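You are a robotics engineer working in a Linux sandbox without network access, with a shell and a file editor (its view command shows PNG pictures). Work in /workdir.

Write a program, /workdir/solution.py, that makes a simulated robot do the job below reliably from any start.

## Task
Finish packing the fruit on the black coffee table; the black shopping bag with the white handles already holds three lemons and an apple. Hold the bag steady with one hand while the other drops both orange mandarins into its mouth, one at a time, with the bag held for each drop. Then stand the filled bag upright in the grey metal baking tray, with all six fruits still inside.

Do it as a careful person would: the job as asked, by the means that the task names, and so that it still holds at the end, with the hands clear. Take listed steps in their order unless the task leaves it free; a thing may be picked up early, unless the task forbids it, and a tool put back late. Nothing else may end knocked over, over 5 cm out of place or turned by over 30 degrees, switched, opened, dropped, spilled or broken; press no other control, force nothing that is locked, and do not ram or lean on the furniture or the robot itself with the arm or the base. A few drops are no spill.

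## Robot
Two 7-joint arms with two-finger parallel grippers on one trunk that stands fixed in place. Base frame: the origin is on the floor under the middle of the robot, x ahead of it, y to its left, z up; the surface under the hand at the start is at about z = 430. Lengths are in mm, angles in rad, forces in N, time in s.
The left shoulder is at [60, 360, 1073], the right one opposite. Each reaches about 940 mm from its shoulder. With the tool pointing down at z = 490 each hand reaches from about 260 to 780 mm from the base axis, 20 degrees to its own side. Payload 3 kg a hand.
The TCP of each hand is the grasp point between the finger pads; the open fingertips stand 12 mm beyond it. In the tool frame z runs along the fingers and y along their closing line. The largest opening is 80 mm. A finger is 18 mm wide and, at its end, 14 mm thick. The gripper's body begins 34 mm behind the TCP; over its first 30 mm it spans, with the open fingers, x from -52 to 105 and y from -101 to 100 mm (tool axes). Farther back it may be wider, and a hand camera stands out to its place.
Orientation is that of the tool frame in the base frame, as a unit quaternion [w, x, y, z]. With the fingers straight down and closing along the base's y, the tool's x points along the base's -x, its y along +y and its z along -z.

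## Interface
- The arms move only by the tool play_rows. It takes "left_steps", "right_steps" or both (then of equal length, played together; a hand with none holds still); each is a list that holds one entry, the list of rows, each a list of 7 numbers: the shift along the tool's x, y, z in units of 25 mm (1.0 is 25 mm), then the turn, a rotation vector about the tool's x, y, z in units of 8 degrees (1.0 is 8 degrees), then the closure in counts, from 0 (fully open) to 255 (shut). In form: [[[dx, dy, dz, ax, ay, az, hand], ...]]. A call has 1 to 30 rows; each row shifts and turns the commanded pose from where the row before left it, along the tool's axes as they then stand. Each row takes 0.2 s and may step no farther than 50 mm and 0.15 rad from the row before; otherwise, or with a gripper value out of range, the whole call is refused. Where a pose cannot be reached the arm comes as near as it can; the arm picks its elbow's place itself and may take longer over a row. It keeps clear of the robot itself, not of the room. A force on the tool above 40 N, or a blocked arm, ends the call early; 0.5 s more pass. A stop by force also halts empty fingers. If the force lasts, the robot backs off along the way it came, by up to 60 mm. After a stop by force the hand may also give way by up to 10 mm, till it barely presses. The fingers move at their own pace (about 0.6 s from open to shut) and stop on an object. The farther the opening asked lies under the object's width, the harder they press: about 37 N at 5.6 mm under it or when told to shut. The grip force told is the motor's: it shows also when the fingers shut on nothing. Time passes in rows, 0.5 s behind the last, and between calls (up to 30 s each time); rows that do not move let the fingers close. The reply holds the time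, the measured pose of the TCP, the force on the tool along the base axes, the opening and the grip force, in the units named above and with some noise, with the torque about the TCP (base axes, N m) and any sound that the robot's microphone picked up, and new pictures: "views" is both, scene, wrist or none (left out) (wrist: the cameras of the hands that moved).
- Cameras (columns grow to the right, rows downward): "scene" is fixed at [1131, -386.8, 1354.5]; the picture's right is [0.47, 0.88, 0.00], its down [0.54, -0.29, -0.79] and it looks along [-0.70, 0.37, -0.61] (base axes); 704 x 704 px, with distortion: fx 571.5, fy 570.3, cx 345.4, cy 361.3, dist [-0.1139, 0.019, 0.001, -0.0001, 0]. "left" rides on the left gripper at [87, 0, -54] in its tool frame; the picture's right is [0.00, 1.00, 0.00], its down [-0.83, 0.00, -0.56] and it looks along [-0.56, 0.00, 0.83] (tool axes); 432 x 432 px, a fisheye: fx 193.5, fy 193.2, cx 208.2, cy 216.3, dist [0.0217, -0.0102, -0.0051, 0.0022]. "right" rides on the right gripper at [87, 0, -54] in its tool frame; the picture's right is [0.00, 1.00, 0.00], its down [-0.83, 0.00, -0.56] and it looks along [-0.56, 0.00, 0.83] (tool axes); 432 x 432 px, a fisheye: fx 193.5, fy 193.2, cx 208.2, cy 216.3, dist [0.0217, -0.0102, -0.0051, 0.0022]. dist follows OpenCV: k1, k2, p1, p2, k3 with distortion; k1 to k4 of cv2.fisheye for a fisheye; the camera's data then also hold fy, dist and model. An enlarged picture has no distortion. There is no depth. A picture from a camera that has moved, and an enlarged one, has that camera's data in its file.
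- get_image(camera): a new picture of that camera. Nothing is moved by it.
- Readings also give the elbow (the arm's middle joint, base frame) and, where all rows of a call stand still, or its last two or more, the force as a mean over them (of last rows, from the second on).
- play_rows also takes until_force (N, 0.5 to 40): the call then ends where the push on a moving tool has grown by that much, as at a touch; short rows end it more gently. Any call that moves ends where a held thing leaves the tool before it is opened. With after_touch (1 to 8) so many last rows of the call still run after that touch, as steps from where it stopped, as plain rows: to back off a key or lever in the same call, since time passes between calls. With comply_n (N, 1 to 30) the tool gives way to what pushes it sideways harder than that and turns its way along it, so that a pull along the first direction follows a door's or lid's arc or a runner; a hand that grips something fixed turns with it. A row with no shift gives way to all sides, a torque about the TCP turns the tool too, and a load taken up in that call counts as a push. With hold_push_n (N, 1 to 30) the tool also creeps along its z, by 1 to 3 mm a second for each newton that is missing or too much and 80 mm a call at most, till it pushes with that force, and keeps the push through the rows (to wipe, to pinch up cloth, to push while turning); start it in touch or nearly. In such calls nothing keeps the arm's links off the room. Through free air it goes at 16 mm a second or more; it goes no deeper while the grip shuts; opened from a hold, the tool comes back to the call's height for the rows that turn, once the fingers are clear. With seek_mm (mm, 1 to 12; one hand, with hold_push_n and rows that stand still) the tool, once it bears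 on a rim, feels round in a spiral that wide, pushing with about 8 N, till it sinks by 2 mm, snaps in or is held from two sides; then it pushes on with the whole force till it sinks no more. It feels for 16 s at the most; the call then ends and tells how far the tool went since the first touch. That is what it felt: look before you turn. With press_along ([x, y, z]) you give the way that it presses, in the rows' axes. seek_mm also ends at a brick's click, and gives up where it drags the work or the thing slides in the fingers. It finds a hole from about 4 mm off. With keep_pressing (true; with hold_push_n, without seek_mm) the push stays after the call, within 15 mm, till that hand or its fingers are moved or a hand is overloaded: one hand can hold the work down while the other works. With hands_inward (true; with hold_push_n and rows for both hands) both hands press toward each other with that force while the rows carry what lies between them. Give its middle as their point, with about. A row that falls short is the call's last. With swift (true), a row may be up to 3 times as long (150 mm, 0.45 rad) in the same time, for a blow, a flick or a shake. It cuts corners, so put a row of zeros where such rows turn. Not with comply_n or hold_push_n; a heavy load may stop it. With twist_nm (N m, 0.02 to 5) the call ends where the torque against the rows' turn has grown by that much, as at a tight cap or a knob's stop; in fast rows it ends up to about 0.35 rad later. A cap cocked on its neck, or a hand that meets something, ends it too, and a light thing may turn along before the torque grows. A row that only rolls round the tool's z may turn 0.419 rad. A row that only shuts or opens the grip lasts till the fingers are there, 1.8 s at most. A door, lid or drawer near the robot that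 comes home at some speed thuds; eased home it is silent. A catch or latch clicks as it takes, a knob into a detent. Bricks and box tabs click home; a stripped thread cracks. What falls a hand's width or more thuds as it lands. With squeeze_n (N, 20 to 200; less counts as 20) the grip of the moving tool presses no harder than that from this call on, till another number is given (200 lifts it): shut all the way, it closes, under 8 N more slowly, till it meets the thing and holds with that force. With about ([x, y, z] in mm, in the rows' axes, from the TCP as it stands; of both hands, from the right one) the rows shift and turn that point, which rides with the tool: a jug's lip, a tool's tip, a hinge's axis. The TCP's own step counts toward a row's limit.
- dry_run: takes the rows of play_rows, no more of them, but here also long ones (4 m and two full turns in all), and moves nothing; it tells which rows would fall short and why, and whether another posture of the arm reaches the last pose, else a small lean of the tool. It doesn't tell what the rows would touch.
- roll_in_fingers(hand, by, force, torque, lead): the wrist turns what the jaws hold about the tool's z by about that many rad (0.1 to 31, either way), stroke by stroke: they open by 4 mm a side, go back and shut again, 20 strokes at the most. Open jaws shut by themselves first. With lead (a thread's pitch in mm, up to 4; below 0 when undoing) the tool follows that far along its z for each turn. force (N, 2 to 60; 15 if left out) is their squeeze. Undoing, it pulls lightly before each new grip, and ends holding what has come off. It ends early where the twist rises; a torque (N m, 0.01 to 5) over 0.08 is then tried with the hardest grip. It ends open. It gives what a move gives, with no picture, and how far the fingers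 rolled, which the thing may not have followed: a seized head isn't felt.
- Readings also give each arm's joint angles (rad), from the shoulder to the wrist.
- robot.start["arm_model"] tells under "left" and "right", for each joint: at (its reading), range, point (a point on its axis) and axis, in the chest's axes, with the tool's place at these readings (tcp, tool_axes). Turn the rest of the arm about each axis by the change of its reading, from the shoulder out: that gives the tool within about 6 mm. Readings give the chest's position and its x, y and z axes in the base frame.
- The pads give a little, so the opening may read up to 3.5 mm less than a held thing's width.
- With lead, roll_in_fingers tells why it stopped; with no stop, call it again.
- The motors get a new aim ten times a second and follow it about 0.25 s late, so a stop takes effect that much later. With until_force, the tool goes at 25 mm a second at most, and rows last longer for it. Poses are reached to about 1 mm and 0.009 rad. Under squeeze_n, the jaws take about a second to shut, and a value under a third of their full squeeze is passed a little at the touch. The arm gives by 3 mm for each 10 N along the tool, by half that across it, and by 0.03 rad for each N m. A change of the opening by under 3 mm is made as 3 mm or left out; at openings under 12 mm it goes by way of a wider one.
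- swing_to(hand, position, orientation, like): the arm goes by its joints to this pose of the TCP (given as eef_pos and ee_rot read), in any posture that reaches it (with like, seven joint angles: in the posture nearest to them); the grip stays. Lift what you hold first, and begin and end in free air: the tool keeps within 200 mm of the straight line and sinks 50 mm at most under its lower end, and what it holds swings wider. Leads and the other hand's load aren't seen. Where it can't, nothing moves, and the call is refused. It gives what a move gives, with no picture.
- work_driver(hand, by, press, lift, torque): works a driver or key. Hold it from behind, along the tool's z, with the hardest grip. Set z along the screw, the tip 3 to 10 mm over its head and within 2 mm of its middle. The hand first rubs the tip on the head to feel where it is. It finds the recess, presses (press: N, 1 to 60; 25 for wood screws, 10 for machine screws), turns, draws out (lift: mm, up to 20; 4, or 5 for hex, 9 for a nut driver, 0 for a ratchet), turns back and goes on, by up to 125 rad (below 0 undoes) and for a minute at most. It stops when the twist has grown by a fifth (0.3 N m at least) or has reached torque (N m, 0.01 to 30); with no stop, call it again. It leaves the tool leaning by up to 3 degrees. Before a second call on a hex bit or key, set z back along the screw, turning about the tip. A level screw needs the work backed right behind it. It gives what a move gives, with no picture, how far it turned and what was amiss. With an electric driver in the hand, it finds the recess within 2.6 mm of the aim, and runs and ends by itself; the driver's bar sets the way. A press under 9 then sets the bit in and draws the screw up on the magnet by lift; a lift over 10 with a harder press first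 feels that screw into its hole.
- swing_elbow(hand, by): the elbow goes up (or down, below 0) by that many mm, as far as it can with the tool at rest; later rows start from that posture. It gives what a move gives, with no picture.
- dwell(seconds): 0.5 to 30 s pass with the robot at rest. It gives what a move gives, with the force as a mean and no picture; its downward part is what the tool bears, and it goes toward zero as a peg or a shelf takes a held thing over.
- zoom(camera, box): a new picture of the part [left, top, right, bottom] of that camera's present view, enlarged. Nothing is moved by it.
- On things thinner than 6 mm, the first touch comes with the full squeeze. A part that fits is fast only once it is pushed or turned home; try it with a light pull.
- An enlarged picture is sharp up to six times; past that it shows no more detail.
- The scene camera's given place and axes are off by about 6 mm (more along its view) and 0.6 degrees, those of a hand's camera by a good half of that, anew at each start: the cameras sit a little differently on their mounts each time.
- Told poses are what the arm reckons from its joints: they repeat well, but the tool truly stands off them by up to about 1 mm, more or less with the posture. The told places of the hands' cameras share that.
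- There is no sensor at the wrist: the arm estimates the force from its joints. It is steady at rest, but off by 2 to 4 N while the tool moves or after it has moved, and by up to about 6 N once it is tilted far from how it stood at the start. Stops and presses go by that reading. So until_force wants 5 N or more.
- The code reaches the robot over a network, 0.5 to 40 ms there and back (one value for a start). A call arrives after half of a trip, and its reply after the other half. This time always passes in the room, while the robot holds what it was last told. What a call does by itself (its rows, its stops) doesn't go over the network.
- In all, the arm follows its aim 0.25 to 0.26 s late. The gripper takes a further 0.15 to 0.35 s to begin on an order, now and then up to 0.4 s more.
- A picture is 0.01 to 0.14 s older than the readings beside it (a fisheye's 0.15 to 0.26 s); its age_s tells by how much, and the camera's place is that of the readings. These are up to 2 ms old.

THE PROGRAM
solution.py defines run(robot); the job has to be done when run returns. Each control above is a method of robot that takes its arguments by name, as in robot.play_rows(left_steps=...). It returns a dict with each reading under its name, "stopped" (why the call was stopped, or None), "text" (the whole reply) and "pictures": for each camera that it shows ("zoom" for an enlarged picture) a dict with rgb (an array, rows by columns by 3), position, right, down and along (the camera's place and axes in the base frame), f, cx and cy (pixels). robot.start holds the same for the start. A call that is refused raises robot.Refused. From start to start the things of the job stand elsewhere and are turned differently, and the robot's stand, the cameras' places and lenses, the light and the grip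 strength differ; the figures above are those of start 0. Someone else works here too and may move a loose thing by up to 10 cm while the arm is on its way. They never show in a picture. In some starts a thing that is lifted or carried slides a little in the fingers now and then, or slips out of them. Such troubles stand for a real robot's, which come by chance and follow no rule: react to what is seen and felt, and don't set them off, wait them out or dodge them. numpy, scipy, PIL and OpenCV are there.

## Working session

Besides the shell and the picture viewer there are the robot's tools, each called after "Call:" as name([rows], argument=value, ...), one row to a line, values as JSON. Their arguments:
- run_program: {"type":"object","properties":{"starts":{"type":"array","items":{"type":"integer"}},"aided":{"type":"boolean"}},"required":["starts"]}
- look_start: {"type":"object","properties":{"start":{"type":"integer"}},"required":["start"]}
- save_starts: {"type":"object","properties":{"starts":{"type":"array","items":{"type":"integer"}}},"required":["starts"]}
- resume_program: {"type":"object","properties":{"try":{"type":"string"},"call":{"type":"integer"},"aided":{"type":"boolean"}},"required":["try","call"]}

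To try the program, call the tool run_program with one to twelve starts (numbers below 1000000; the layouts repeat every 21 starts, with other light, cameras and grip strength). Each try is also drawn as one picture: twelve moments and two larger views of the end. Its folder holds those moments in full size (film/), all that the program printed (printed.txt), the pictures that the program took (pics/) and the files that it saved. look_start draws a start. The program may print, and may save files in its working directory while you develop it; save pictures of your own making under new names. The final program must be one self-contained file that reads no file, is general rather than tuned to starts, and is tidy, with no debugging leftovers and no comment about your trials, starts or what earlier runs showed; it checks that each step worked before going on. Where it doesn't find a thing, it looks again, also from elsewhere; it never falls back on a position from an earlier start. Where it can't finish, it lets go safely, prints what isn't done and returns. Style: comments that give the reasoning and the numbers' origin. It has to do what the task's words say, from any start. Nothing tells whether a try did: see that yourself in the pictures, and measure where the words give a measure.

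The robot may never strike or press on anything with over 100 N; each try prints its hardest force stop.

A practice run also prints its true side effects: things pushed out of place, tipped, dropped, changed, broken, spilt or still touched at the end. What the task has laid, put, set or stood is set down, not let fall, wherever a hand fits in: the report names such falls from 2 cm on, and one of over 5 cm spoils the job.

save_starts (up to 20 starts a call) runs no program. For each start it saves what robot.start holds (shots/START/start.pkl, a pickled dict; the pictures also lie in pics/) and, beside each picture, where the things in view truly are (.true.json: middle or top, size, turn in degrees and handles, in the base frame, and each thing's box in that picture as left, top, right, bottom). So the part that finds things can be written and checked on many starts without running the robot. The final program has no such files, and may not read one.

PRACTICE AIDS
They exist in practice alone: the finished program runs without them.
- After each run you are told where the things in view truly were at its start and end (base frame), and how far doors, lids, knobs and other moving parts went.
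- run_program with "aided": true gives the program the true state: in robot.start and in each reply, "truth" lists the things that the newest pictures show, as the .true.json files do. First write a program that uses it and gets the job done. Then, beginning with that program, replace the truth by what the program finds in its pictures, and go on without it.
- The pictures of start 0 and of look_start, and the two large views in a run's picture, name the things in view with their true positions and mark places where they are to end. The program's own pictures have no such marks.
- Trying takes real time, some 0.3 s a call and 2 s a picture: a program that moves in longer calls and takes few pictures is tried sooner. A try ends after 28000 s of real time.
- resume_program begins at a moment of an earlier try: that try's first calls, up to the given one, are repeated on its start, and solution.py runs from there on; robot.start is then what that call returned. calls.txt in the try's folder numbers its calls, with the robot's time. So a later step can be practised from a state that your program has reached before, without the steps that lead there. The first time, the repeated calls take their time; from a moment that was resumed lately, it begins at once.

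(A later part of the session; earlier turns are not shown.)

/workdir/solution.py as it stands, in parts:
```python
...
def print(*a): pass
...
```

View /workdir/dev/v.png

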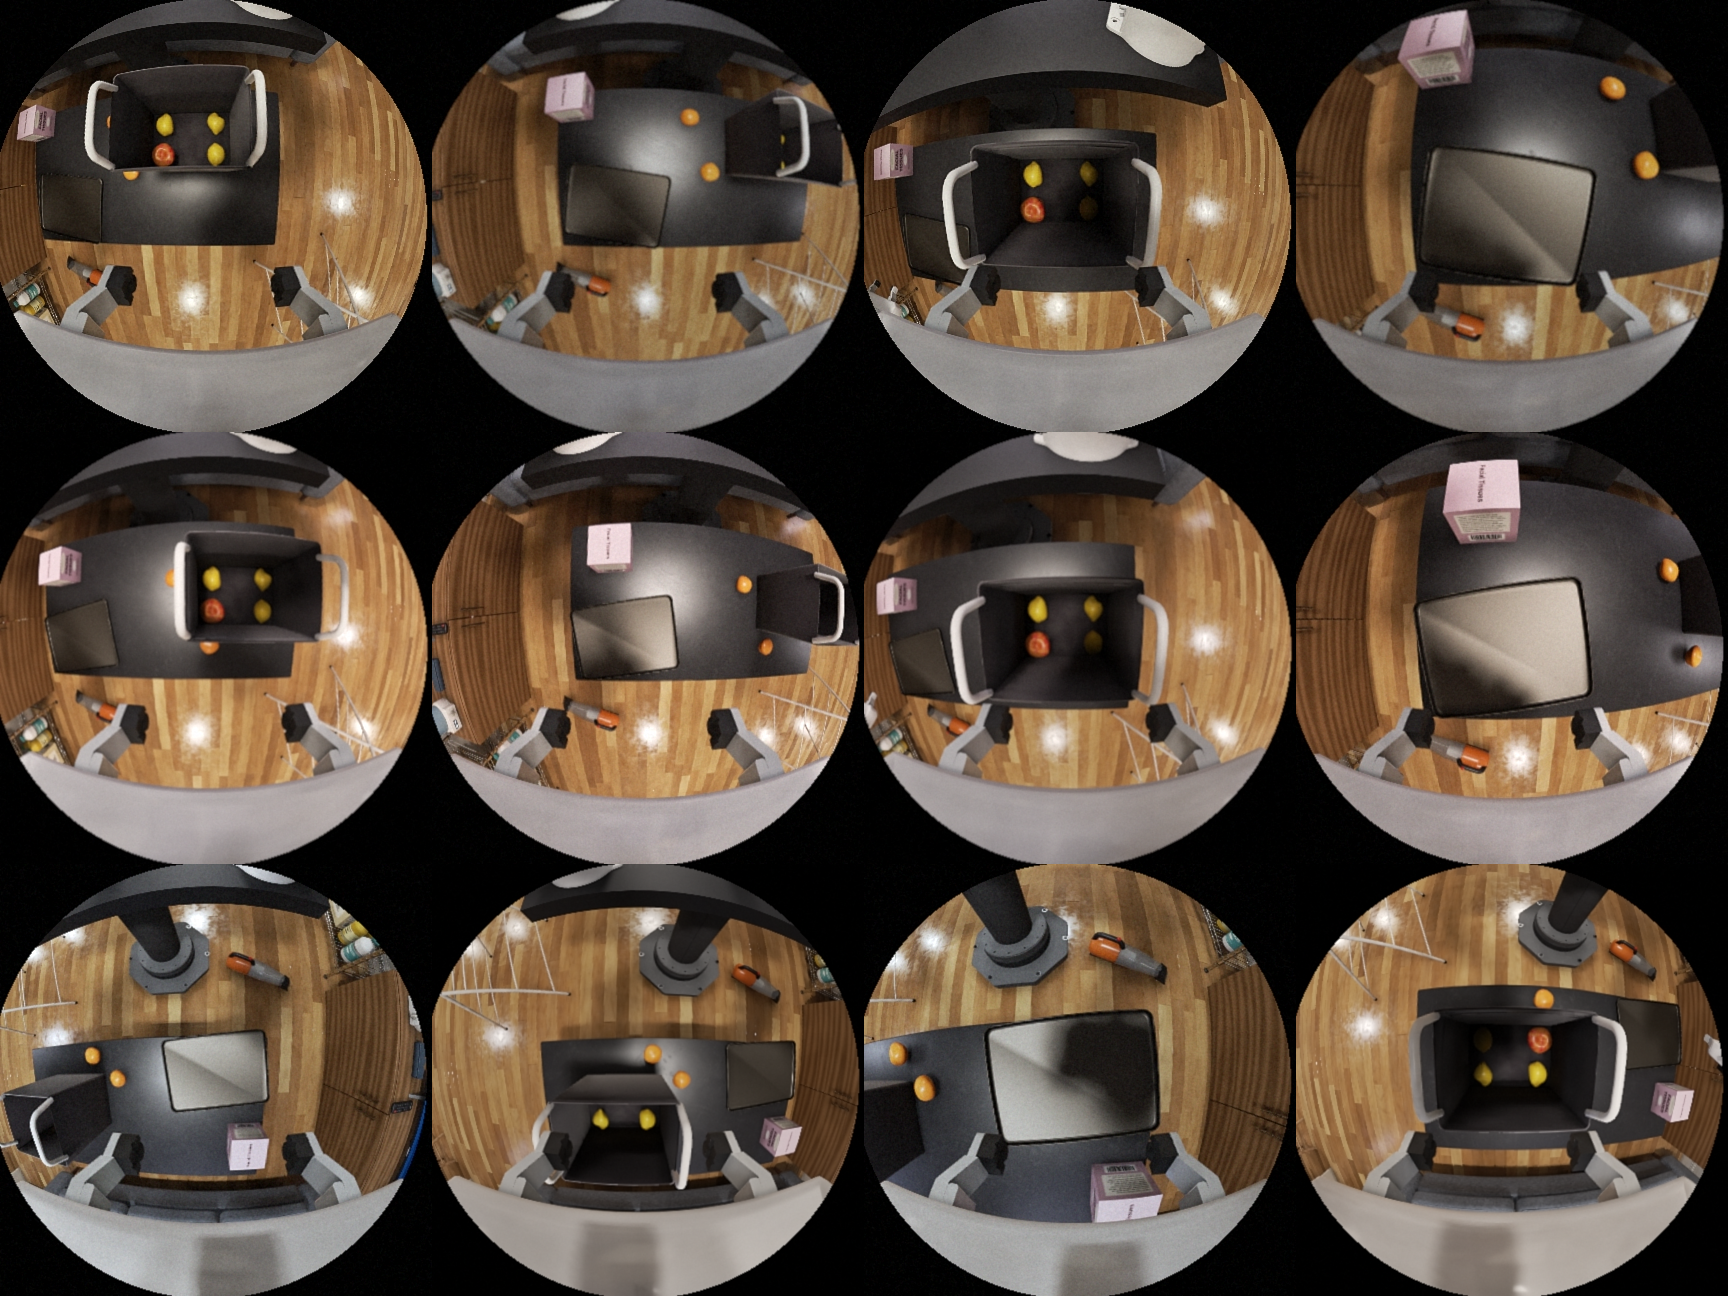

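```bash
cd /workdir/dev
cat > p0_head.py <<'E'
"""Drop two mandarins into a held shopping bag, then stand the bag in the baking tray.

Lengths are in mm and forces in N; angles are in rad, except in tables and where "deg" says so.
"""
import itertools
from collections import namedtuple

import cv2
import numpy as np
from scipy.optimize import least_squares
from scipy.spatial.transform import Rotation

HANDS = ("left", "right")
OTHER = {"left": "right", "right": "left"}
SIDE = {"left": 1, "right": -1}

# Sizes of the things, as measured. Only their places are unknown.
TABLE_Z = 430.0
FRUIT_RADIUS = 30.0
FRUIT_Z = TABLE_Z + 24          # middle of a mandarin, which is 48 high
BAG_HALF = np.array([100.0, 128.0])
BAG_HEIGHT = 301.0
HANDLE_Y = 126.8                # the two arches stand on the bag's short walls
HANDLE_RADIUS = 7.0
HANDLE_SHIFT = 9.0              # both arches sit this far off the bag's middle, along their bar
BAR_HEIGHT = 371.5
# Middle line of half an arch: distance along the bar, height over the bag's foot.
ARCH = [(78, 304), (72, 322), (66, 343), (58, 362), (42, 370.5), (21, BAR_HEIGHT)]
TRAY_RIM = np.array([119.0, 163.5])     # half sizes of the dark band that the tray's rim shows
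TRAY_RIM_Z = TABLE_Z + 13
TRAY_HALF = np.array([125.0, 170.0])
TRAY_FLOOR = 4.0
TRAY_HEIGHT = 18.0


def unit(vectors):
    return vectors / (np.linalg.norm(vectors, axis=-1, keepdims=True) + 1e-9)


def turn(axis, angle):
    """Rotation matrix about a base axis; an array of angles gives a stack of them."""
    vectors = np.multiply.outer(angle, np.eye(3)["xyz".index(axis)])
    return rotation(vectors)


def rotation(vectors):
    """Rotation matrices of rotation vectors, for any leading shape."""
    vectors = np.asarray(vectors, float)
    return Rotation.from_rotvec(vectors.reshape(-1, 3)).as_matrix().reshape(vectors.shape + (3,))


def rotation_vector(matrices):
    return Rotation.from_matrix(matrices.reshape(-1, 3, 3)).as_rotvec().reshape(matrices.shape[:-1])


def wrap(angle, period=2 * np.pi):
    return (angle + period / 2) % period - period / 2

E
cat > p1_arm.py <<'E'

# ---------------------------------------------------------------- the arms

DOWN = np.diag([-1.0, 1.0, -1.0])       # fingers down, closing along the base's y

# The hand as balls (x, y, z, radius) in the tool frame, from the given sizes of palm and camera.
HAND_BALLS = np.array(
    [(0, y, z, 33) for y in (-74, -37, 0, 37, 74) for z in (-64, -88)]
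    + [(-36, 0, -58, 22), (87, 0, -54, 24), (55, 0, -72, 22)]
    + [(0, y, -125, 32) for y in (-62, 62)]
    + [(0, 0, z, 56) for z in (-135, -185, -235)], float)


def finger_balls(opening):
    """Both fingers as balls, tips first; they thicken towards the palm."""
    return np.array([(0, side * (opening / 2 + out), z, radius)
                     for out, z, radius in ((7, 3, 11), (10, -13, 12), (18, -30, 15))
                     for side in (-1, 1)], float)


class Arm:
    """Kinematics of one arm from the robot's own model, for many postures at once."""

    def __init__(self, model, chest, chest_axes):
        chest_axes = np.array(chest_axes, float)
        self.rest = np.array(model["at"], float)
        self.limits = np.array(model["range"], float)
        self.points = np.array(model["point"], float) @ chest_axes + chest
        self.axes = unit(np.array(model["axis"], float) @ chest_axes)
        self.tcp = np.array(model["tcp"], float) @ chest_axes + chest
        self.tool = (np.array(model["tool_axes"], float) @ chest_axes).T
        shoulder, upper, elbow, wrist = self.points[1:5]
        fore = self.axes[4] * np.sign(self.axes[4] @ (wrist - elbow))
        side = self.axes[5]
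        # (link, middle, radius): the links are about 125 thick, and the forearm bows to one side.
        balls = [(2, shoulder + (upper - shoulder) * part, 68) for part in (0.1, 0.5, 0.85)]
        balls += [(3, elbow + self.axes[3] * out, 62) for out in (-45, 45)]
        balls += [(4, wrist - fore * back + side * out, radius) for back, out, radius in
                  ((310, 0, 62), (230, 0, 62), (160, 50, 52), (85, 85, 42), (0, 78, 55), (0, 0, 58))]
        self.ball_link = [ball[0] for ball in balls]
        self.ball_rest = np.array([ball[1] for ball in balls])
        self.ball_radius = np.array([ball[2] for ball in balls], float)

    def links(self, joints):
        """Rotation and shift of each link against the rest posture, from the shoulder out."""
        turns = rotation((joints - self.rest)[..., None] * self.axes)
        frame, shift = np.eye(3), np.zeros(3)
        frames, shifts = [], []
        for index, point in enumerate(self.points):
            turned = frame @ turns[..., index, :, :]
            shift = shift + frame @ point - turned @ point
            frame = turned
            frames.append(frame)
            shifts.append(shift)
        return np.stack(frames, -3), np.stack(shifts, -2)

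    def balls(self, joints, opening=80.0):
        """The whole arm as balls (x, y, z, radius); the six of the fingers come first."""
        frames, shifts = self.links(joints)
        hand = np.vstack([finger_balls(opening), HAND_BALLS])
        link = [6] * len(hand) + self.ball_link
        rest = np.vstack([hand[:, :3] @ self.tool.T + self.tcp, self.ball_rest])
        middles = np.einsum("...bij,bj->...bi", frames[..., link, :, :], rest) + shifts[..., link, :]
        radii = np.broadcast_to(np.r_[hand[:, 3], self.ball_radius], middles.shape[:-1])
        return np.concatenate([middles, radii[..., None]], -1)

    def step(self, joints, position, frame):
        """One least-squares step towards the poses, and the miss (mm) from before that step.

        The arm's own control takes the smallest joint change too, so this foretells its elbow.
        """
        frames, shifts = self.links(joints)
        points = np.einsum("nbij,bj->nbi", frames, self.points) + shifts
        axes = np.einsum("nbij,bj->nbi", frames, self.axes)
        tcp = frames[:, 6] @ self.tcp + shifts[:, 6]
        tool = frames[:, 6] @ self.tool
        error = np.hstack([(position - tcp) / 1000, rotation_vector(frame @ tool.transpose(0, 2, 1))])
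        columns = np.concatenate([np.cross(axes, tcp[:, None] - points) / 1000, axes], -1)
        normal = columns.transpose(0, 2, 1) @ columns + 1e-5 * np.eye(6)
        change = (columns @ np.linalg.solve(normal, error[..., None]))[..., 0]
        return joints + np.clip(change, -0.5, 0.5), 1000 * np.linalg.norm(error, axis=1)

E
cat > p2_see.py <<'E'

# ---------------------------------------------------------------- seeing

class View:
    """A fisheye picture of a hand camera, and which of its pixels the robot itself leaves free."""

    def __init__(self, picture, hiding_balls):
        self.eye = np.array(picture["position"], float)
        self.axes = np.array([picture[name] for name in ("right", "down", "along")], float)
        self.focal = np.array([picture["f"], picture["fy"]])
        self.centre = np.array([picture["cx"], picture["cy"]])
        self.lens = np.array(picture["dist"], float)
        red, green, blue = cv2.split(cv2.GaussianBlur(picture["rgb"].astype(np.float32), (0, 0), 0.6))
        # Each measure is built so that the thing it is for differs by about 1 from what is near it.
        # The offsets keep the grain of black pixels from counting.
        self.maps = {
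            "white": np.log(np.maximum(1.5 * blue - 0.5 * red, 0) + 30),    # wood counts as dark
            "dark": -2 * np.log((red + green + blue) / 3 + 10),
            "fruit": np.clip((red - blue) / (red + blue + 30) * 6 - 0.7, 0, 1),
            "pale": (np.minimum(green, blue) > 0.7 * red) * blue / 100,
            "bright": red / 100,
        }
        height, width = red.shape
        self.free = np.zeros((height, width), np.uint8)
        cv2.circle(self.free, (width // 2, height // 2), width // 2 - 3, 1, -1)
        for *middle, radius in hiding_balls:
            if (middle - self.eye) @ self.axes[2] > 0:
                across = np.linalg.svd([middle - self.eye])[2][1:]
                angles = np.linspace(0, 2 * np.pi, 12, endpoint=False)
                self.cover(self.free, middle + radius * np.c_[np.cos(angles), np.sin(angles)] @ across)

    def project(self, points):
        local = (points - self.eye) @ self.axes.T
        radius = np.hypot(local[..., 0], local[..., 1]) + 1e-9
        angle = np.arctan2(radius, local[..., 2])
        bent = angle * np.polyval(np.r_[self.lens[::-1], 1], np.minimum(angle, 1.3) ** 2)
        return (self.centre + self.focal * local[..., :2] * (bent / radius)[..., None]).astype(np.float32)

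    def cover(self, mask, points):
        """Clear the mask over the outline of a convex body."""
        cv2.fillConvexPoly(mask, cv2.convexHull(self.project(points).astype(np.int32)), 0)

    def sample(self, name, points, behind=None):
        """A measure at a 2-d array of points; nan where the robot or the given body hides them."""
        free = self.free
        if behind is not None:
            free = free.copy()
            self.cover(free, behind)
        image = np.where(free > 0, self.maps[name], np.nan).astype(np.float32)
        return cv2.remap(image, self.project(points), None, cv2.INTER_LINEAR, borderValue=np.nan)


CELL = 4.0
# Ground plan of all that the hands can reach.
GRID = np.stack(np.meshgrid(np.arange(120, 1000, CELL), np.arange(-720, 720, CELL), indexing="ij"), -1)


def level(height):
    return np.dstack([GRID, np.full(GRID.shape[:2], height)])


def disc(radius):
    span = np.arange(-int(radius / CELL), int(radius / CELL) + 1) * CELL
    return (np.hypot(*np.meshgrid(span, span)) <= radius).astype(np.uint8)


class Placed:
    """A thing's pose: x, y and z of the middle of its foot, its turn, and its lean about x and y."""

    def __init__(self, pose):
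        self.pose = np.array(pose, float)
        self.foot, self.yaw = self.pose[:3], self.pose[3]
        self.frame = rotation([*self.pose[4:], 0]) @ turn("z", self.yaw)

    def to_base(self, points):
        return np.asarray(points) @ self.frame.T + self.foot

    def to_own(self, points):
        return (points - self.foot) @ self.frame


def wire(*lines):
    """Middles and directions of the pieces of some polylines."""
    lines = [np.array(line, float) for line in lines]
    return (np.vstack([(line[1:] + line[:-1]) / 2 for line in lines]),
            np.vstack([unit(np.diff(line, axis=0)) for line in lines]))


def outline(half, height, pieces=8, corner=0.0):
    """The four sides of a level rectangle as polylines, stopping short of its corners."""
    x, y = half
    return ([np.linspace((side * x, corner - y, height), (side * x, y - corner, height), pieces + 1)
             for side in (-1, 1)]
            + [np.linspace((corner - x, side * y, height), (x - corner, side * y, height), pieces + 1)
               for side in (-1, 1)])


ARCH_LINE = np.array([(-u, z) for u, z in ARCH] + [(0, BAR_HEIGHT)] + ARCH[::-1])
HANDLE_WIRE = wire(*[[(u, side * HANDLE_Y, z) for u, z in ARCH_LINE] for side in (-1, 1)])
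TRAY_WIRE = wire(*outline(TRAY_RIM, TRAY_RIM_Z - TABLE_Z, 10, 16))
BAG_HULL = np.vstack(outline(BAG_HALF + 4, 0) + outline(BAG_HALF + 4, BAG_HEIGHT + 3))


def mean_of_seen(stack, unseen):
    seen = np.isfinite(stack)
    return np.where(seen.any(0), np.nansum(stack, 0) / np.maximum(seen.sum(0), 1), unseen)


def search_wire(views, name, points, width, behind):
    """The few poses on the table at which most of a wire model lies on thin lines of a measure."""
    heights = np.round(points[:, 2] / 5) * 5
    margin = int(np.abs(points[:, :2]).max() * 1.5 / CELL)
    lines = {}
    for height in set(heights):
        stack = []
        for view in views:
            plan = view.sample(name, level(TABLE_Z + height), behind)
            thin = cv2.morphologyEx(np.nan_to_num(plan, nan=-20), cv2.MORPH_TOPHAT, disc(width))
            stack.append(np.where(np.isfinite(plan), np.minimum(thin, 0.8), np.nan))
        # A hidden place speaks neither for nor against the model.
        line = mean_of_seen(np.array(stack), 0.2).astype(np.float32)
        lines[height] = np.pad(cv2.GaussianBlur(line, (0, 0), 0.8), margin)
    rows, columns = GRID.shape[:2]
    found = []
    for yaw in np.radians(np.arange(-90, 90, 3)):
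        cells = np.round(points @ turn("z", yaw).T / CELL).astype(int) + margin
        score = sum(lines[height][i:i + rows, j:j + columns] for (i, j, _), height in zip(cells, heights))
        best = np.unravel_index(score.argmax(), score.shape)
        found.append((score[best], [*GRID[best], TABLE_Z, yaw, 0, 0]))
    poses = []
    for _, pose in sorted(found, reverse=True):
        if all(np.hypot(pose[0] - other[0], pose[1] - other[1]) > 25 for other in poses):
            poses.append(pose)
    return poses[:4]


def fit_wire(views, name, model, half_width, guess, spread, behind=None):
    """Move a wire model onto the middles of the lines that it shows as.

    Gives the pose, the share of the model's visible pieces that met a line, and their number.
    """
    points, directions = model
    placed = Placed(guess)
    for reach in (12, 6, 4, 3):
        span = np.arange(-reach - half_width - 2, reach + half_width + 3)
        middles = placed.to_base(points)
        normals, offsets, strengths, weights = [], [], [], []
        for view in views:
            normal = unit(np.cross(directions @ placed.frame.T, middles - view.eye))
            profile = view.sample(name, middles[:, None] + span[:, None] * normal[:, None], behind)
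            slope = profile[:, 4:] - profile[:, :-4]
            # A line needs both its edges: a rise before its middle and a fall behind it.
            line = np.sqrt(np.maximum(slope[:, :-2 * half_width], 0) * np.maximum(-slope[:, 2 * half_width:], 0))
            normals.append(normal)
            offsets.append(np.nan_to_num(line).argmax(1) - reach)
            strengths.append(np.where(np.isfinite(line[:, reach]), np.nan_to_num(line).max(1), np.nan))
            weights.append((250 / np.linalg.norm(middles - view.eye, axis=1)) ** 2)
        normals, offsets, strengths = np.array(normals), np.array(offsets), np.array(strengths)
        weights = np.array(weights) * np.minimum(np.nan_to_num(strengths) / 0.3, 1)

        def misses(pose):
            return (normals * (Placed(pose).to_base(points) - middles)).sum(-1) - offsets

        def residuals(pose):
            return np.r_[(weights * np.arcsinh(misses(pose) / 1.5)).ravel(), (pose - guess) / spread]

        placed = Placed(least_squares(residuals, placed.pose, x_scale=spread, max_nfev=15).x)
    met = (np.nan_to_num(strengths) > 0.12) & (np.abs(offsets) < reach)
    visible = np.isfinite(strengths).any(0).sum()
    return placed, met.any(0).sum() / max(visible, 1), visible


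def find_bag(views):
    """The bag's pose from its white handles, or None. Its x axis is the way that they are shifted."""
    spread = np.array([30, 30, 3, 0.3, 0.01, 0.01])
    fits = [fit_wire(views, "white", HANDLE_WIRE, int(HANDLE_RADIUS), pose, spread)
            for pose in search_wire(views, "white", HANDLE_WIRE[0], 16, None)]
    handles, share, visible = max(fits, key=lambda fit: fit[1] * fit[2])
    find_bag.info = share, visible
    if share < 0.7 or visible < 14:
        return None
    # The handles look the same from both ends. The rim tells them apart: it must show as an edge.
    options = []
    for yaw in (handles.yaw, handles.yaw + np.pi):
        bag = Placed([*handles.foot, yaw, *handles.pose[4:]])
        bag = Placed([*bag.to_base([-HANDLE_SHIFT, 0, 0]), *bag.pose[3:]])
        edges = []
        for view, rim in itertools.product(views, outline(BAG_HALF - 1, BAG_HEIGHT, 24, 25)[:2]):
            profile = view.sample("dark", bag.to_base(rim[:, None] + np.outer(np.arange(-5, 6), [1, 0, 0])))
            edges.append(np.minimum(np.ptp(mean_of_seen(profile, np.nan)), 1))
        options.append((np.nansum(edges), bag))
    find_bag.info += (round(options[0][0] - options[1][0], 2),)
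    return max(options, key=lambda option: option[0])[1]


def find_tray(views, bag):
    """The tray's pose from the dark band of its rim, or None; its long side lies along its y."""
    behind = bag.to_base(BAG_HULL)
    spread = np.array([30, 30, 0.1, 0.3, 0.001, 0.001])
    fits = [fit_wire(views, "dark", TRAY_WIRE, 4, pose, spread, behind)
            for pose in search_wire(views, "dark", TRAY_WIRE[0], 12, behind)]
    tray, share, visible = max(fits, key=lambda fit: fit[1] ** 2 * fit[2])
    find_tray.info = [(round(f[1], 2), f[2]) for f in fits]
    return tray if share > 0.65 and visible >= 14 else None

E
cat > build.sh <<'E'
#!/bin/sh
cd /workdir/dev; cat p0_head.py p1_arm.py p2_see.py $(ls p3_plan.py p4_job.py 2>/dev/null) > sol.py
E
chmod +x build.sh; ./build.sh
cat > data.py <<'E'
import pickle,glob,numpy as np,cv2
import sol
from sol import *
np.set_printoptions(precision=1,suppress=True,linewidth=200)
FILES={int(f.split('start')[1].split('/')[0]):f for f in glob.glob('/workdir/runs/00[79]_start*/data.pkl')}
def load(s): return pickle.load(open(FILES[s],'rb'))
def arms(st): return {h:Arm(st['arm_model'][h],np.array(st['chest position']),st['chest axes']) for h in HANDS}
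def views(A,r):
    out=[]
    for h in HANDS:
        own=A[h].balls(np.array(r[h+'_joint angles']),r[h+'_gripper_width']); oth=A[OTHER[h]].balls(np.array(r[OTHER[h]+'_joint angles']))
        own=own[:16]+[0,0,0,3]
        out.append(View(r['pictures'][h],np.vstack([own,oth+[0,0,0,8]])))
    return out
E
cat > t5.py <<'E'
from data import *
d=load(7); A=arms(d['start']); ims=[]
for k in('survey','near'):
    for v,h in zip(views(A,d[k]),HANDS):
        im=d[k]['pictures'][h]['rgb'].copy(); im[v.free==0]=im[v.free==0]*[0.5,1,0.5]; ims.append(im)
import cam
sc=[]
for k in ('survey','near'):
    p=d[k]['pictures']['scene']; im=p['rgb'].copy()
    for kk in ('position','right','down','along'): p[kk]=np.array(p[kk],float)
    for h in HANDS:
        for b in A[h].balls(np.array(d[k][h+'_joint angles'])):
            uv=cam.project(p,b[:3]); r=b[3]*p['f']/((b[:3]-p['position'])@p['along'])
            cv2.circle(im,(int(uv[0]),int(uv[1])),int(r),(255,0,0),1)
    sc.append(cv2.resize(im,(864,864)))
cv2.imwrite('v.png',np.vstack([np.hstack(ims),np.hstack(sc)])[...,::-1])
E
python3 t5.py
```

```text
(no output)
```

View /workdir/dev/v.png

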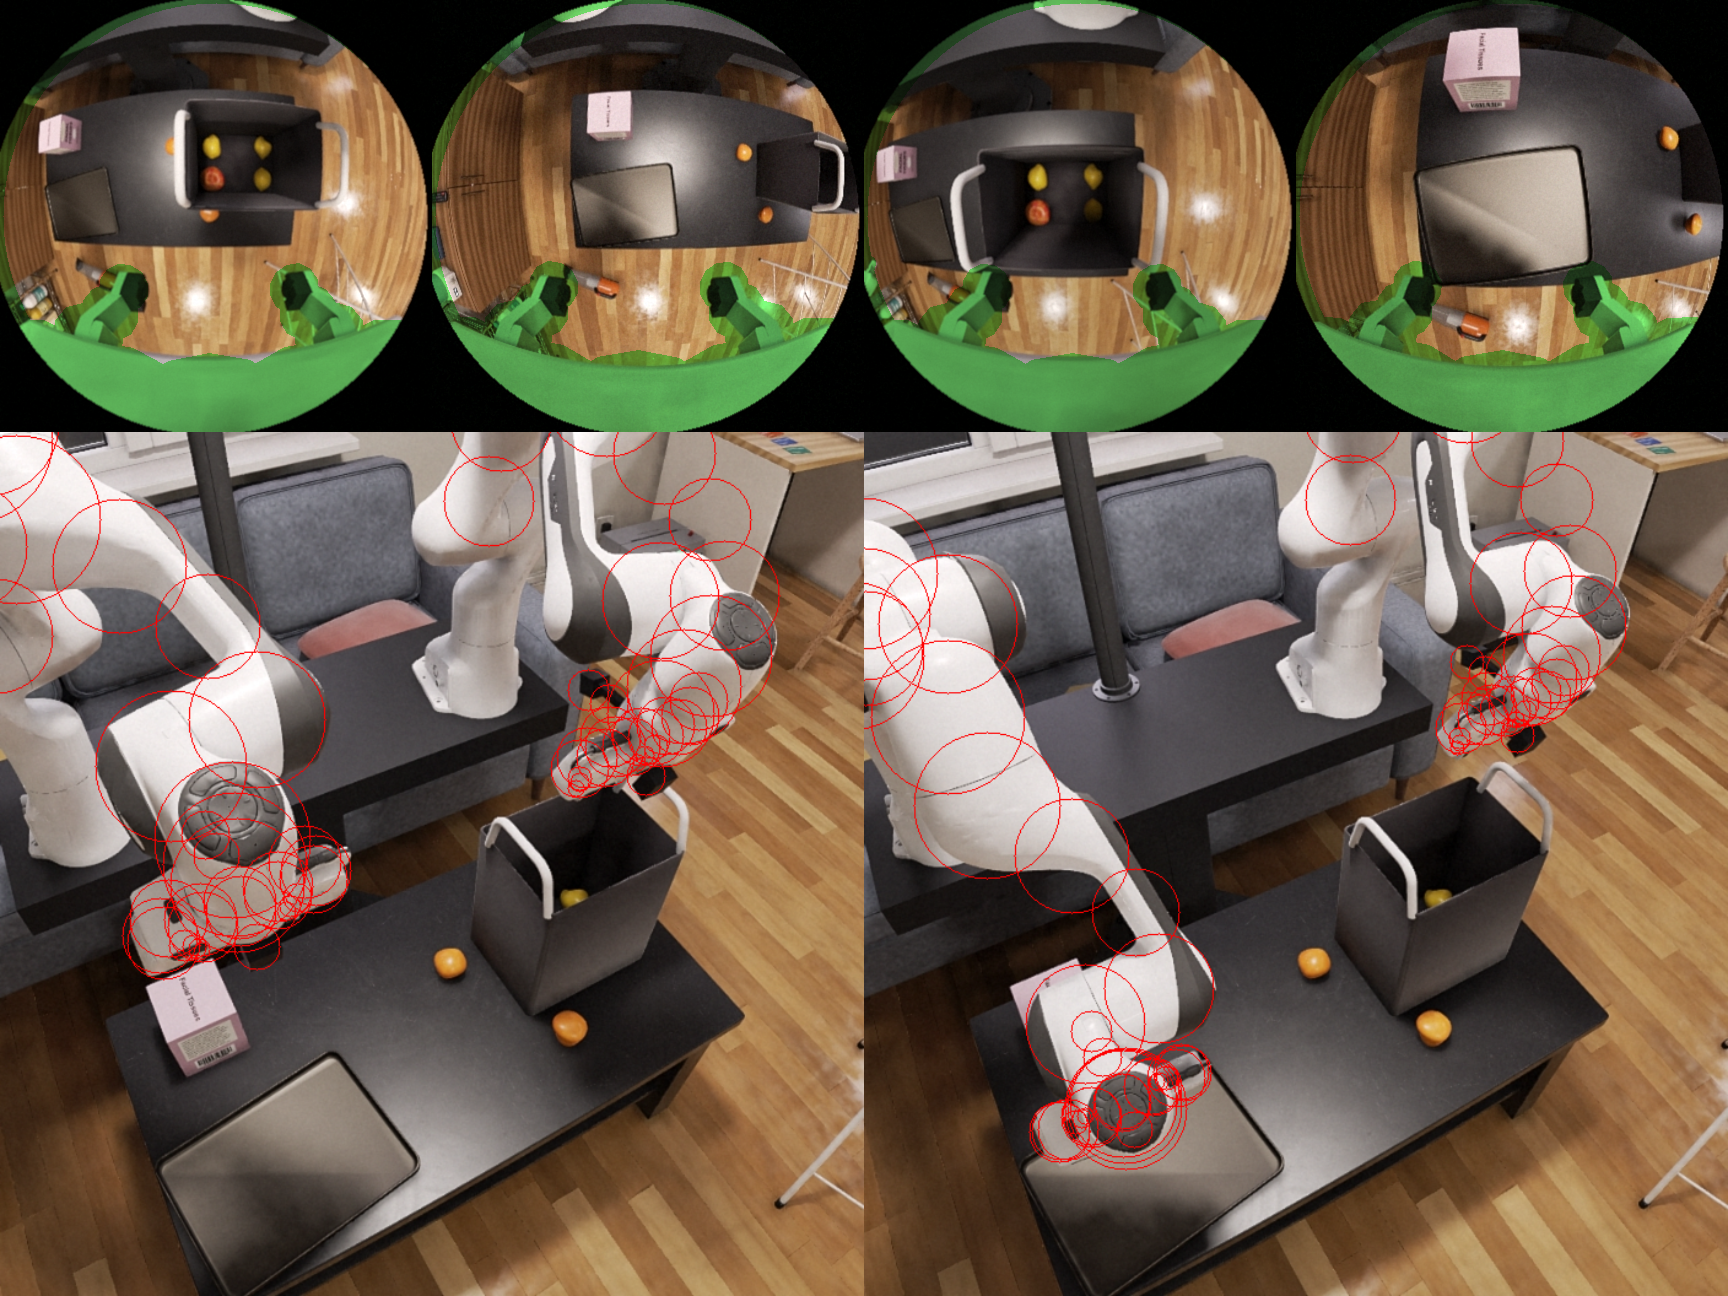

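```bash
cd /workdir/dev; python3 - <<'E'
s=open('p1_arm.py').read()
s=s.replace("def __init__(self, model, chest, chest_axes):\n        chest_axes = np.array(chest_axes, float)","def __init__(self, hand, start):\n        model = start[\"arm_model\"][hand]\n        chest, chest_axes = np.array(start[\"chest position\"]), np.array(start[\"chest axes\"])")
s=s.replace("side = self.axes[5]","side = -SIDE[hand] * self.axes[5]").replace("the forearm bows to one side","the forearm bows towards the other arm")
open('p1_arm.py','w').write(s)
s=open('data.py').read()
s=s.replace("Arm(st['arm_model'][h],np.array(st['chest position']),st['chest axes'])","Arm(h,st)")
open('data.py','w').write(s)
E
./build.sh; cat > tsee.py <<'E'
from data import *
import time,warnings,sys
warnings.simplefilter('ignore')
for s in sorted(FILES):
    d=load(s); A=arms(d['start']); T=d['T']; tb=T['shopping bag'][0]; tt=T['baking sheet'][0]
    for k in('survey','near'):
        t=time.time(); V=views(A,d[k]); b=find_bag(V); t1=time.time()
        o=f'{s} {k:6} '
        if b is None: print(o,'NO BAG',find_bag.info); continue
        o+=f"bag {b.foot-[*tb['centre'][:2],430]} yaw {np.degrees(wrap(b.yaw-np.radians(tb['yaw']))):.1f} tilt {np.degrees(b.pose[4:])} {np.round(find_bag.info,2).tolist()}"
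        tr=find_tray(V,b)
        if tr is None: o+=f' NO TRAY'
        else: o+=f" | tray {tr.foot[:2]-tt['centre'][:2]} {np.degrees(wrap(tr.yaw+np.pi/2-np.radians(tt['yaw']),np.pi)):.1f}"
        print(o,[(float(a),int(b)) for a,b in find_tray.info],'%.1f %.1f'%(t1-t,time.time()-t1))
E
python3 tsee.py
```

```text
0 survey bag [-2.  -5.6  2.7] yaw 0.4 tilt [-0.3  0. ] [0.92, 24.0, 1.78] | tray [-3.2  6.5] -0.0 [(0.5, 2), (0.5, 2), (0.68, 40), (0.0, 4)] 0.5 0.3
0 near   bag [-2.3 -3.4  0.6] yaw 0.2 tilt [-0.1 -0.1] [1.0, 21.0, 0.29] | tray [2.3 4.4] 0.0 [(0.76, 38), (0.05, 19), (1.0, 1), (0.41, 39)] 0.4 0.2
1 survey bag [0.6 0.8 4. ] yaw 0.2 tilt [ 0.1 -0. ] [1.0, 24.0, 0.49] NO TRAY [(0.0, 6), (0.0, 14), (0.17, 6), (0.0, 2)] 0.4 0.2
1 near   bag [-0.8 -0.2  4.1] yaw 0.1 tilt [-0.1 -0.1] [1.0, 18.0, 0.96] | tray [ 3.2 -2.1] -0.2 [(0.98, 40), (0.4, 40), (0.09, 22), (0.15, 33)] 0.4 0.3
2 survey bag [ 1.1 -1.7  7.4] yaw -0.6 tilt [0.3 0. ] [0.83, 24.0, 1.18] | tray [-6.8  1.6] -0.3 [(0.78, 40), (0.0, 2), (0.0, 1), (0.0, 5)] 0.4 0.2
2 near   bag [ 0.5 -4.   8.3] yaw -0.0 tilt [-0.2 -0.1] [1.0, 18.0, 0.41] | tray [-5.   0.1] 0.0 [(1.0, 39), (0.0, 28), (0.4, 20), (0.04, 28)] 0.4 0.3
3 survey bag [-0.3  0.3  6.2] yaw 0.1 tilt [ 0.2 -0. ] [1.0, 24.0, 2.1] NO TRAY [(0.57, 40), (0.2, 5), (0.0, 5), (0.0, 3)] 0.4 0.3
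3 near   bag [-1.9 -1.1  6.2] yaw -0.1 tilt [-0.2 -0. ] [0.95, 19.0, 0.95] | tray [ 5.1 -3.7] 0.2 [(0.95, 38), (0.41, 39), (0.03, 29), (0.75, 4)] 0.4 0.2
4 survey bag [0.4 1.3 4.2] yaw 0.1 tilt [0.1 0. ] [1.0, 24.0, 1.36] | tray [-3.3  3. ] -0.2 [(0.85, 40), (0.5, 22), (0.0, 6), (0.0, 9)] 0.4 0.2
4 near   bag [-1.6 -0.4  5.6] yaw -0.1 tilt [-0.2 -0.1] [1.0, 20.0, 0.76] | tray [-1.3  2.9] 0.0 [(1.0, 40), (0.59, 17), (0.0, 2), (0.44, 18)] 0.4 0.3
5 survey bag [-2.1  1.9  1.5] yaw -0.0 tilt [0.2 0. ] [0.79, 24.0, 1.29] | tray [-3.3  0.3] -0.3 [(0.92, 40), (0.5, 6), (0.0, 0), (0.0, 0)] 0.4 0.2
5 near   bag [15.2  1.6  1.3] yaw 179.8 tilt [ 0. -0.] [1.0, 19.0, -0.23] | tray [-1.6  2.5] -0.5 [(0.95, 40), (0.0, 1), (0.5, 20), (0.83, 12)] 0.4 0.2
6 survey bag [0.4 0.4 3.5] yaw -0.0 tilt [0.2 0. ] [0.88, 24.0, 0.83] | tray [ 2.2 -1.6] 0.5 [(0.88, 40), (0.33, 3), (0.0, 1), (0.0, 0)] 0.4 0.2
6 near   bag [17.1 -0.2  4.2] yaw -179.9 tilt [-0.1 -0.1] [1.0, 18.0, -0.16] | tray [ 3.1 -2.5] 0.2 [(0.98, 40), (0.62, 13), (0.55, 11), (0.14, 7)] 0.3 0.2
7 survey bag [3.2 4.5 1.4] yaw -0.0 tilt [-0.  0.] [0.88, 24.0, 1.23] | tray [2.6 3.3] 0.6 [(0.72, 40), (0.25, 4), (0.0, 2), (0.0, 4)] 0.4 0.2
7 near   bag [20.5  4.4  0.1] yaw -179.9 tilt [-0.  -0.1] [1.0, 18.0, -0.18] | tray [2.7 0.6] 0.7 [(0.8, 40), (0.55, 11), (0.24, 17), (0.22, 23)] 0.3 0.2
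8 survey bag [-1.  -3.6 -0.3] yaw -0.4 tilt [-0.1 -0. ] [1.0, 15.0, -1.53] NO TRAY [(0.6, 40), (0.0, 2), (0.0, 2), (0.0, 6)] 0.3 0.2
8 near   bag [ 1.  -3.1 -2.1] yaw -0.1 tilt [-0.1 -0.1] [1.0, 24.0, -1.19] | tray [-3.4  4.4] 0.8 [(0.88, 40), (0.55, 40), (0.0, 2), (0.0, 6)] 0.3 0.2
9 survey bag [ 1.2 -2.6  1.9] yaw 0.0 tilt [-0.2 -0. ] [1.0, 24.0, 0.4] NO TRAY [(0.62, 40), (0.83, 12), (0.74, 23), (0.28, 18)] 0.3 0.2
9 near   bag [ 2.2 -2.1  1. ] yaw 0.2 tilt [-0.  -0.1] [1.0, 19.0, 0.96] | tray [-7.7 -0.7] 0.0 [(0.7, 40), (0.03, 31), (0.46, 37), (0.43, 7)] 0.3 0.2
10 survey bag [ 2.6 -6.5 -0.4] yaw -0.2 tilt [-0.2 -0. ] [0.79, 24.0, 0.73] NO TRAY [(0.55, 40), (0.0, 3), (0.0, 0), (0.0, 0)] 0.3 0.2
10 near   bag [ 1.9 -4.8 -0.6] yaw 0.2 tilt [-0.1 -0.1] [1.0, 20.0, 0.21] NO TRAY [(0.62, 40), (0.28, 25), (0.33, 18), (0.0, 5)] 0.3 0.2
11 survey bag [-7.2 -0.8 -0.8] yaw 0.5 tilt [0.1 0. ] [1.0, 24.0, 0.77] | tray [ 1.  -2.8] 0.2 [(0.7, 40), (0.29, 7), (0.17, 6), (0.23, 13)] 0.3 0.2
11 near   bag [-6.4 -3.2 -0.2] yaw 0.5 tilt [-0.2 -0.1] [0.96, 23.0, 0.95] | tray [ 4.5 -2.7] -0.3 [(0.8, 40), (0.07, 29), (0.35, 20), (0.06, 33)] 0.3 0.2
12 survey bag [ 2.8 -3.3  1.8] yaw -0.0 tilt [0.2 0. ] [1.0, 24.0, 1.39] | tray [ 0.9 -5.1] -0.2 [(0.95, 40), (0.0, 0), (0.25, 8), (0.22, 9)] 0.3 0.2
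12 near   bag [ 0.5 -3.6 -0.6] yaw 0.0 tilt [-0.  -0.1] [1.0, 20.0, 0.13] | tray [ 7.1 -2.5] -0.3 [(0.47, 19), (0.9, 40), (0.0, 0), (0.07, 27)] 0.3 0.2
13 survey bag [ 1.9 -2.2  4. ] yaw 0.2 tilt [-0.1  0. ] [0.96, 24.0, 0.95] NO TRAY [(0.42, 12), (0.0, 8), (0.2, 10), (0.29, 7)] 0.3 0.2
13 near   bag [15.1 -2.3  3.8] yaw -179.6 tilt [-0.1 -0. ] [1.0, 20.0, -0.38] | tray [1.9 5. ] -0.2 [(0.98, 40), (0.0, 0), (0.2, 25), (0.5, 16)] 0.3 0.2
14 survey bag [ 2.3 -2.4 -0.4] yaw -0.4 tilt [-0.1  0. ] [1.0, 24.0, 1.65] | tray [-3.4  6. ] -0.3 [(0.95, 40), (0.25, 12), (0.45, 40), (0.0, 0)] 0.4 0.2
14 near   bag [ 1.2 -0.9 -2.7] yaw -0.5 tilt [ 0.1 -0.1] [1.0, 19.0, 0.17] | tray [-4.1  1.2] -0.2 [(1.0, 39), (0.16, 38), (0.44, 25), (0.35, 20)] 0.3 0.3
15 survey bag [0.5 3.6 4.9] yaw 0.5 tilt [0.2 0. ] [0.79, 24.0, 1.21] | tray [-0.3  0.2] 0.3 [(1.0, 40), (0.14, 7), (0.25, 4), (0.0, 1)] 0.4 0.2
15 near   bag [-1.1  3.4  5.2] yaw 0.0 tilt [-0.  -0.1] [1.0, 18.0, 0.36] | tray [ 2.3 -0. ] 0.1 [(1.0, 39), (0.24, 38), (0.0, 25), (0.35, 23)] 0.4 0.3
16 survey bag [-0.6  0.5  1. ] yaw 0.3 tilt [ 0.1 -0. ] [0.96, 24.0, 1.32] | tray [ 1.6 -1.1] 0.1 [(0.95, 40), (0.57, 28), (0.45, 20), (0.0, 5)] 0.3 0.3
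16 near   bag [-2.4 -1.3  3.4] yaw 0.0 tilt [-0.1 -0. ] [1.0, 19.0, 0.85] | tray [ 0.4 -0.3] 0.2 [(0.98, 40), (0.41, 39), (0.44, 27), (0.04, 28)] 0.4 0.3
17 survey bag [ 2.5 -0.9  0.8] yaw -0.2 tilt [0.1 0. ] [0.92, 24.0, 1.5] | tray [-6.9 -4. ] 0.0 [(0.0, 9), (0.0, 0), (0.95, 40), (0.0, 3)] 0.3 0.2
17 near   bag [-0.2 -2.9 -0.5] yaw 0.5 tilt [-0.1 -0.1] [1.0, 20.0, 0.26] | tray [-0.7 -3.4] 0.2 [(0.95, 40), (0.53, 17), (0.48, 40), (0.0, 0)] 0.3 0.2
18 survey bag [-0.9 -1.   1.5] yaw 0.4 tilt [0.1 0. ] [0.96, 24.0, 1.42] | tray [ 0.1 -0.8] -0.3 [(0.98, 40), (0.33, 21), (0.2, 5), (0.12, 8)] 0.4 0.3
18 near   bag [-3.5 -1.6  1.8] yaw 0.2 tilt [-0.1 -0.1] [1.0, 20.0, 0.38] | tray [ 1.2 -0.2] -0.0 [(0.95, 40), (0.5, 16), (0.5, 16), (0.0, 0)] 0.4 0.2
19 survey bag [-2.5  2.3 -0.2] yaw -0.1 tilt [0.1 0. ] [0.92, 24.0, 1.21] | tray [-5.  -3.1] 0.1 [(0.0, 11), (0.0, 1), (0.68, 40), (0.0, 3)] 0.3 0.2
19 near   bag [-2.8  2.4 -0.7] yaw 0.2 tilt [ 0.1 -0.1] [1.0, 20.0, 0.37] NO TRAY [(0.5, 40), (0.0, 2), (0.04, 26), (0.08, 26)] 0.3 0.2
20 survey bag [ 5.1 -3.5 -2.6] yaw -0.4 tilt [0. 0.] [1.0, 24.0, 1.62] | tray [-2.8 -2.9] -0.3 [(1.0, 40), (0.0, 5), (0.0, 1), (0.33, 12)] 0.3 0.1
20 near   bag [ 5.3 -3.2 -2.1] yaw -0.2 tilt [ 0.1 -0.1] [1.0, 20.0, 0.24] | tray [-3.  -2.8] -0.1 [(1.0, 39), (0.5, 16), (0.07, 27), (0.31, 16)] 0.3 0.2
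21 survey bag [ 0.4 -3.2  2.2] yaw -0.5 tilt [0.1 0. ] [0.92, 24.0, 1.66] | tray [-6.9 -3.2] 0.1 [(0.0, 1), (0.0, 2), (0.92, 40), (0.0, 5)] 0.3 0.2
21 near   bag [-0.8 -3.8  2.4] yaw 0.3 tilt [-0.1 -0.1] [1.0, 20.0, 0.01] | tray [-5.7 -3.2] 0.1 [(1.0, 40), (0.0, 4), (0.0, 21), (0.17, 6)] 0.4 0.2
22 survey bag [0.3 2.6 0.6] yaw 0.1 tilt [-0.2  0. ] [1.0, 24.0, 1.89] NO TRAY [(0.2, 10), (0.17, 18), (0.0, 5), (0.09, 11)] 0.3 0.2
22 near   bag [ 0.4  3.  -0.8] yaw 0.3 tilt [-0.  -0.1] [1.0, 18.0, 0.96] | tray [-2.6  1.1] -0.4 [(0.7, 40), (0.04, 25), (0.77, 13), (0.07, 28)] 0.4 0.2
29 survey bag [-4.1 -0.3  1.7] yaw 2.1 tilt [0.1 0. ] [1.0, 15.0, -1.23] NO TRAY [(0.3, 10), (0.25, 4), (0.14, 7), (0.2, 5)] 0.3 0.2
29 near   bag [1.3 0.  1.9] yaw -0.0 tilt [ 0.1 -0.1] [1.0, 24.0, -1.0] NO TRAY [(0.5, 40), (0.0, 9), (0.0, 4), (0.45, 40)] 0.3 0.2
```

```bash
cd /workdir/dev; cat > t5.py <<'E'
from data import *
import warnings; warnings.simplefilter('ignore')
ims=[]
def orth(v,rgb,P,z,hx,hy,s):
    g=np.stack(np.meshgrid(np.arange(-hx,hx,s),np.arange(-hy,hy,s),indexing='ij'),-1); X=P.to_base(np.dstack([g,np.full(g.shape[:2],z)]))
    return cv2.remap((255*(rgb/255.)**0.6).astype(np.uint8),v.project(X),None,cv2.INTER_CUBIC)
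for s in (5,6,13,21,12,1,8,29):
    d=load(s); A=arms(d['start']); V=views(A,d['near']); b=find_bag(V); tb=d['T']['shopping bag'][0]
    if abs(wrap(b.yaw-np.radians(tb['yaw'])))>1: b=Placed([*b.to_base([18,0,0]),b.yaw+np.pi,*b.pose[4:]])
    i=HANDS.index(d['hb']); im=orth(V[i],d['near']['pictures'][d['hb']]['rgb'],b,301,140,144,2/3)
    for x in(-100,100): im[int((x+140)*1.5),:40]=[255,0,0]
    for x in(-82,118): im[int((x+140)*1.5),:40]=[0,255,255]
    ims.append(im)
r=[np.hstack(ims[:4]),np.hstack(ims[4:])]; ims=[]
for s in (10,19,29,9):
    d=load(s); A=arms(d['start']); V=views(A,d['near']); tt=d['T']['baking sheet'][0]; h=OTHER[d['hb']]
    P=Placed([*tt['centre'][:2],430,np.radians(tt['yaw']+90),0,0])
    ims.append(orth(V[HANDS.index(h)],d['near']['pictures'][h]['rgb'],P,13,170,216,1))
cv2.imwrite('v.png',np.vstack(r+[np.hstack(ims)])[...,::-1])
E
python3 t5.py
```

```text
(no output)
```

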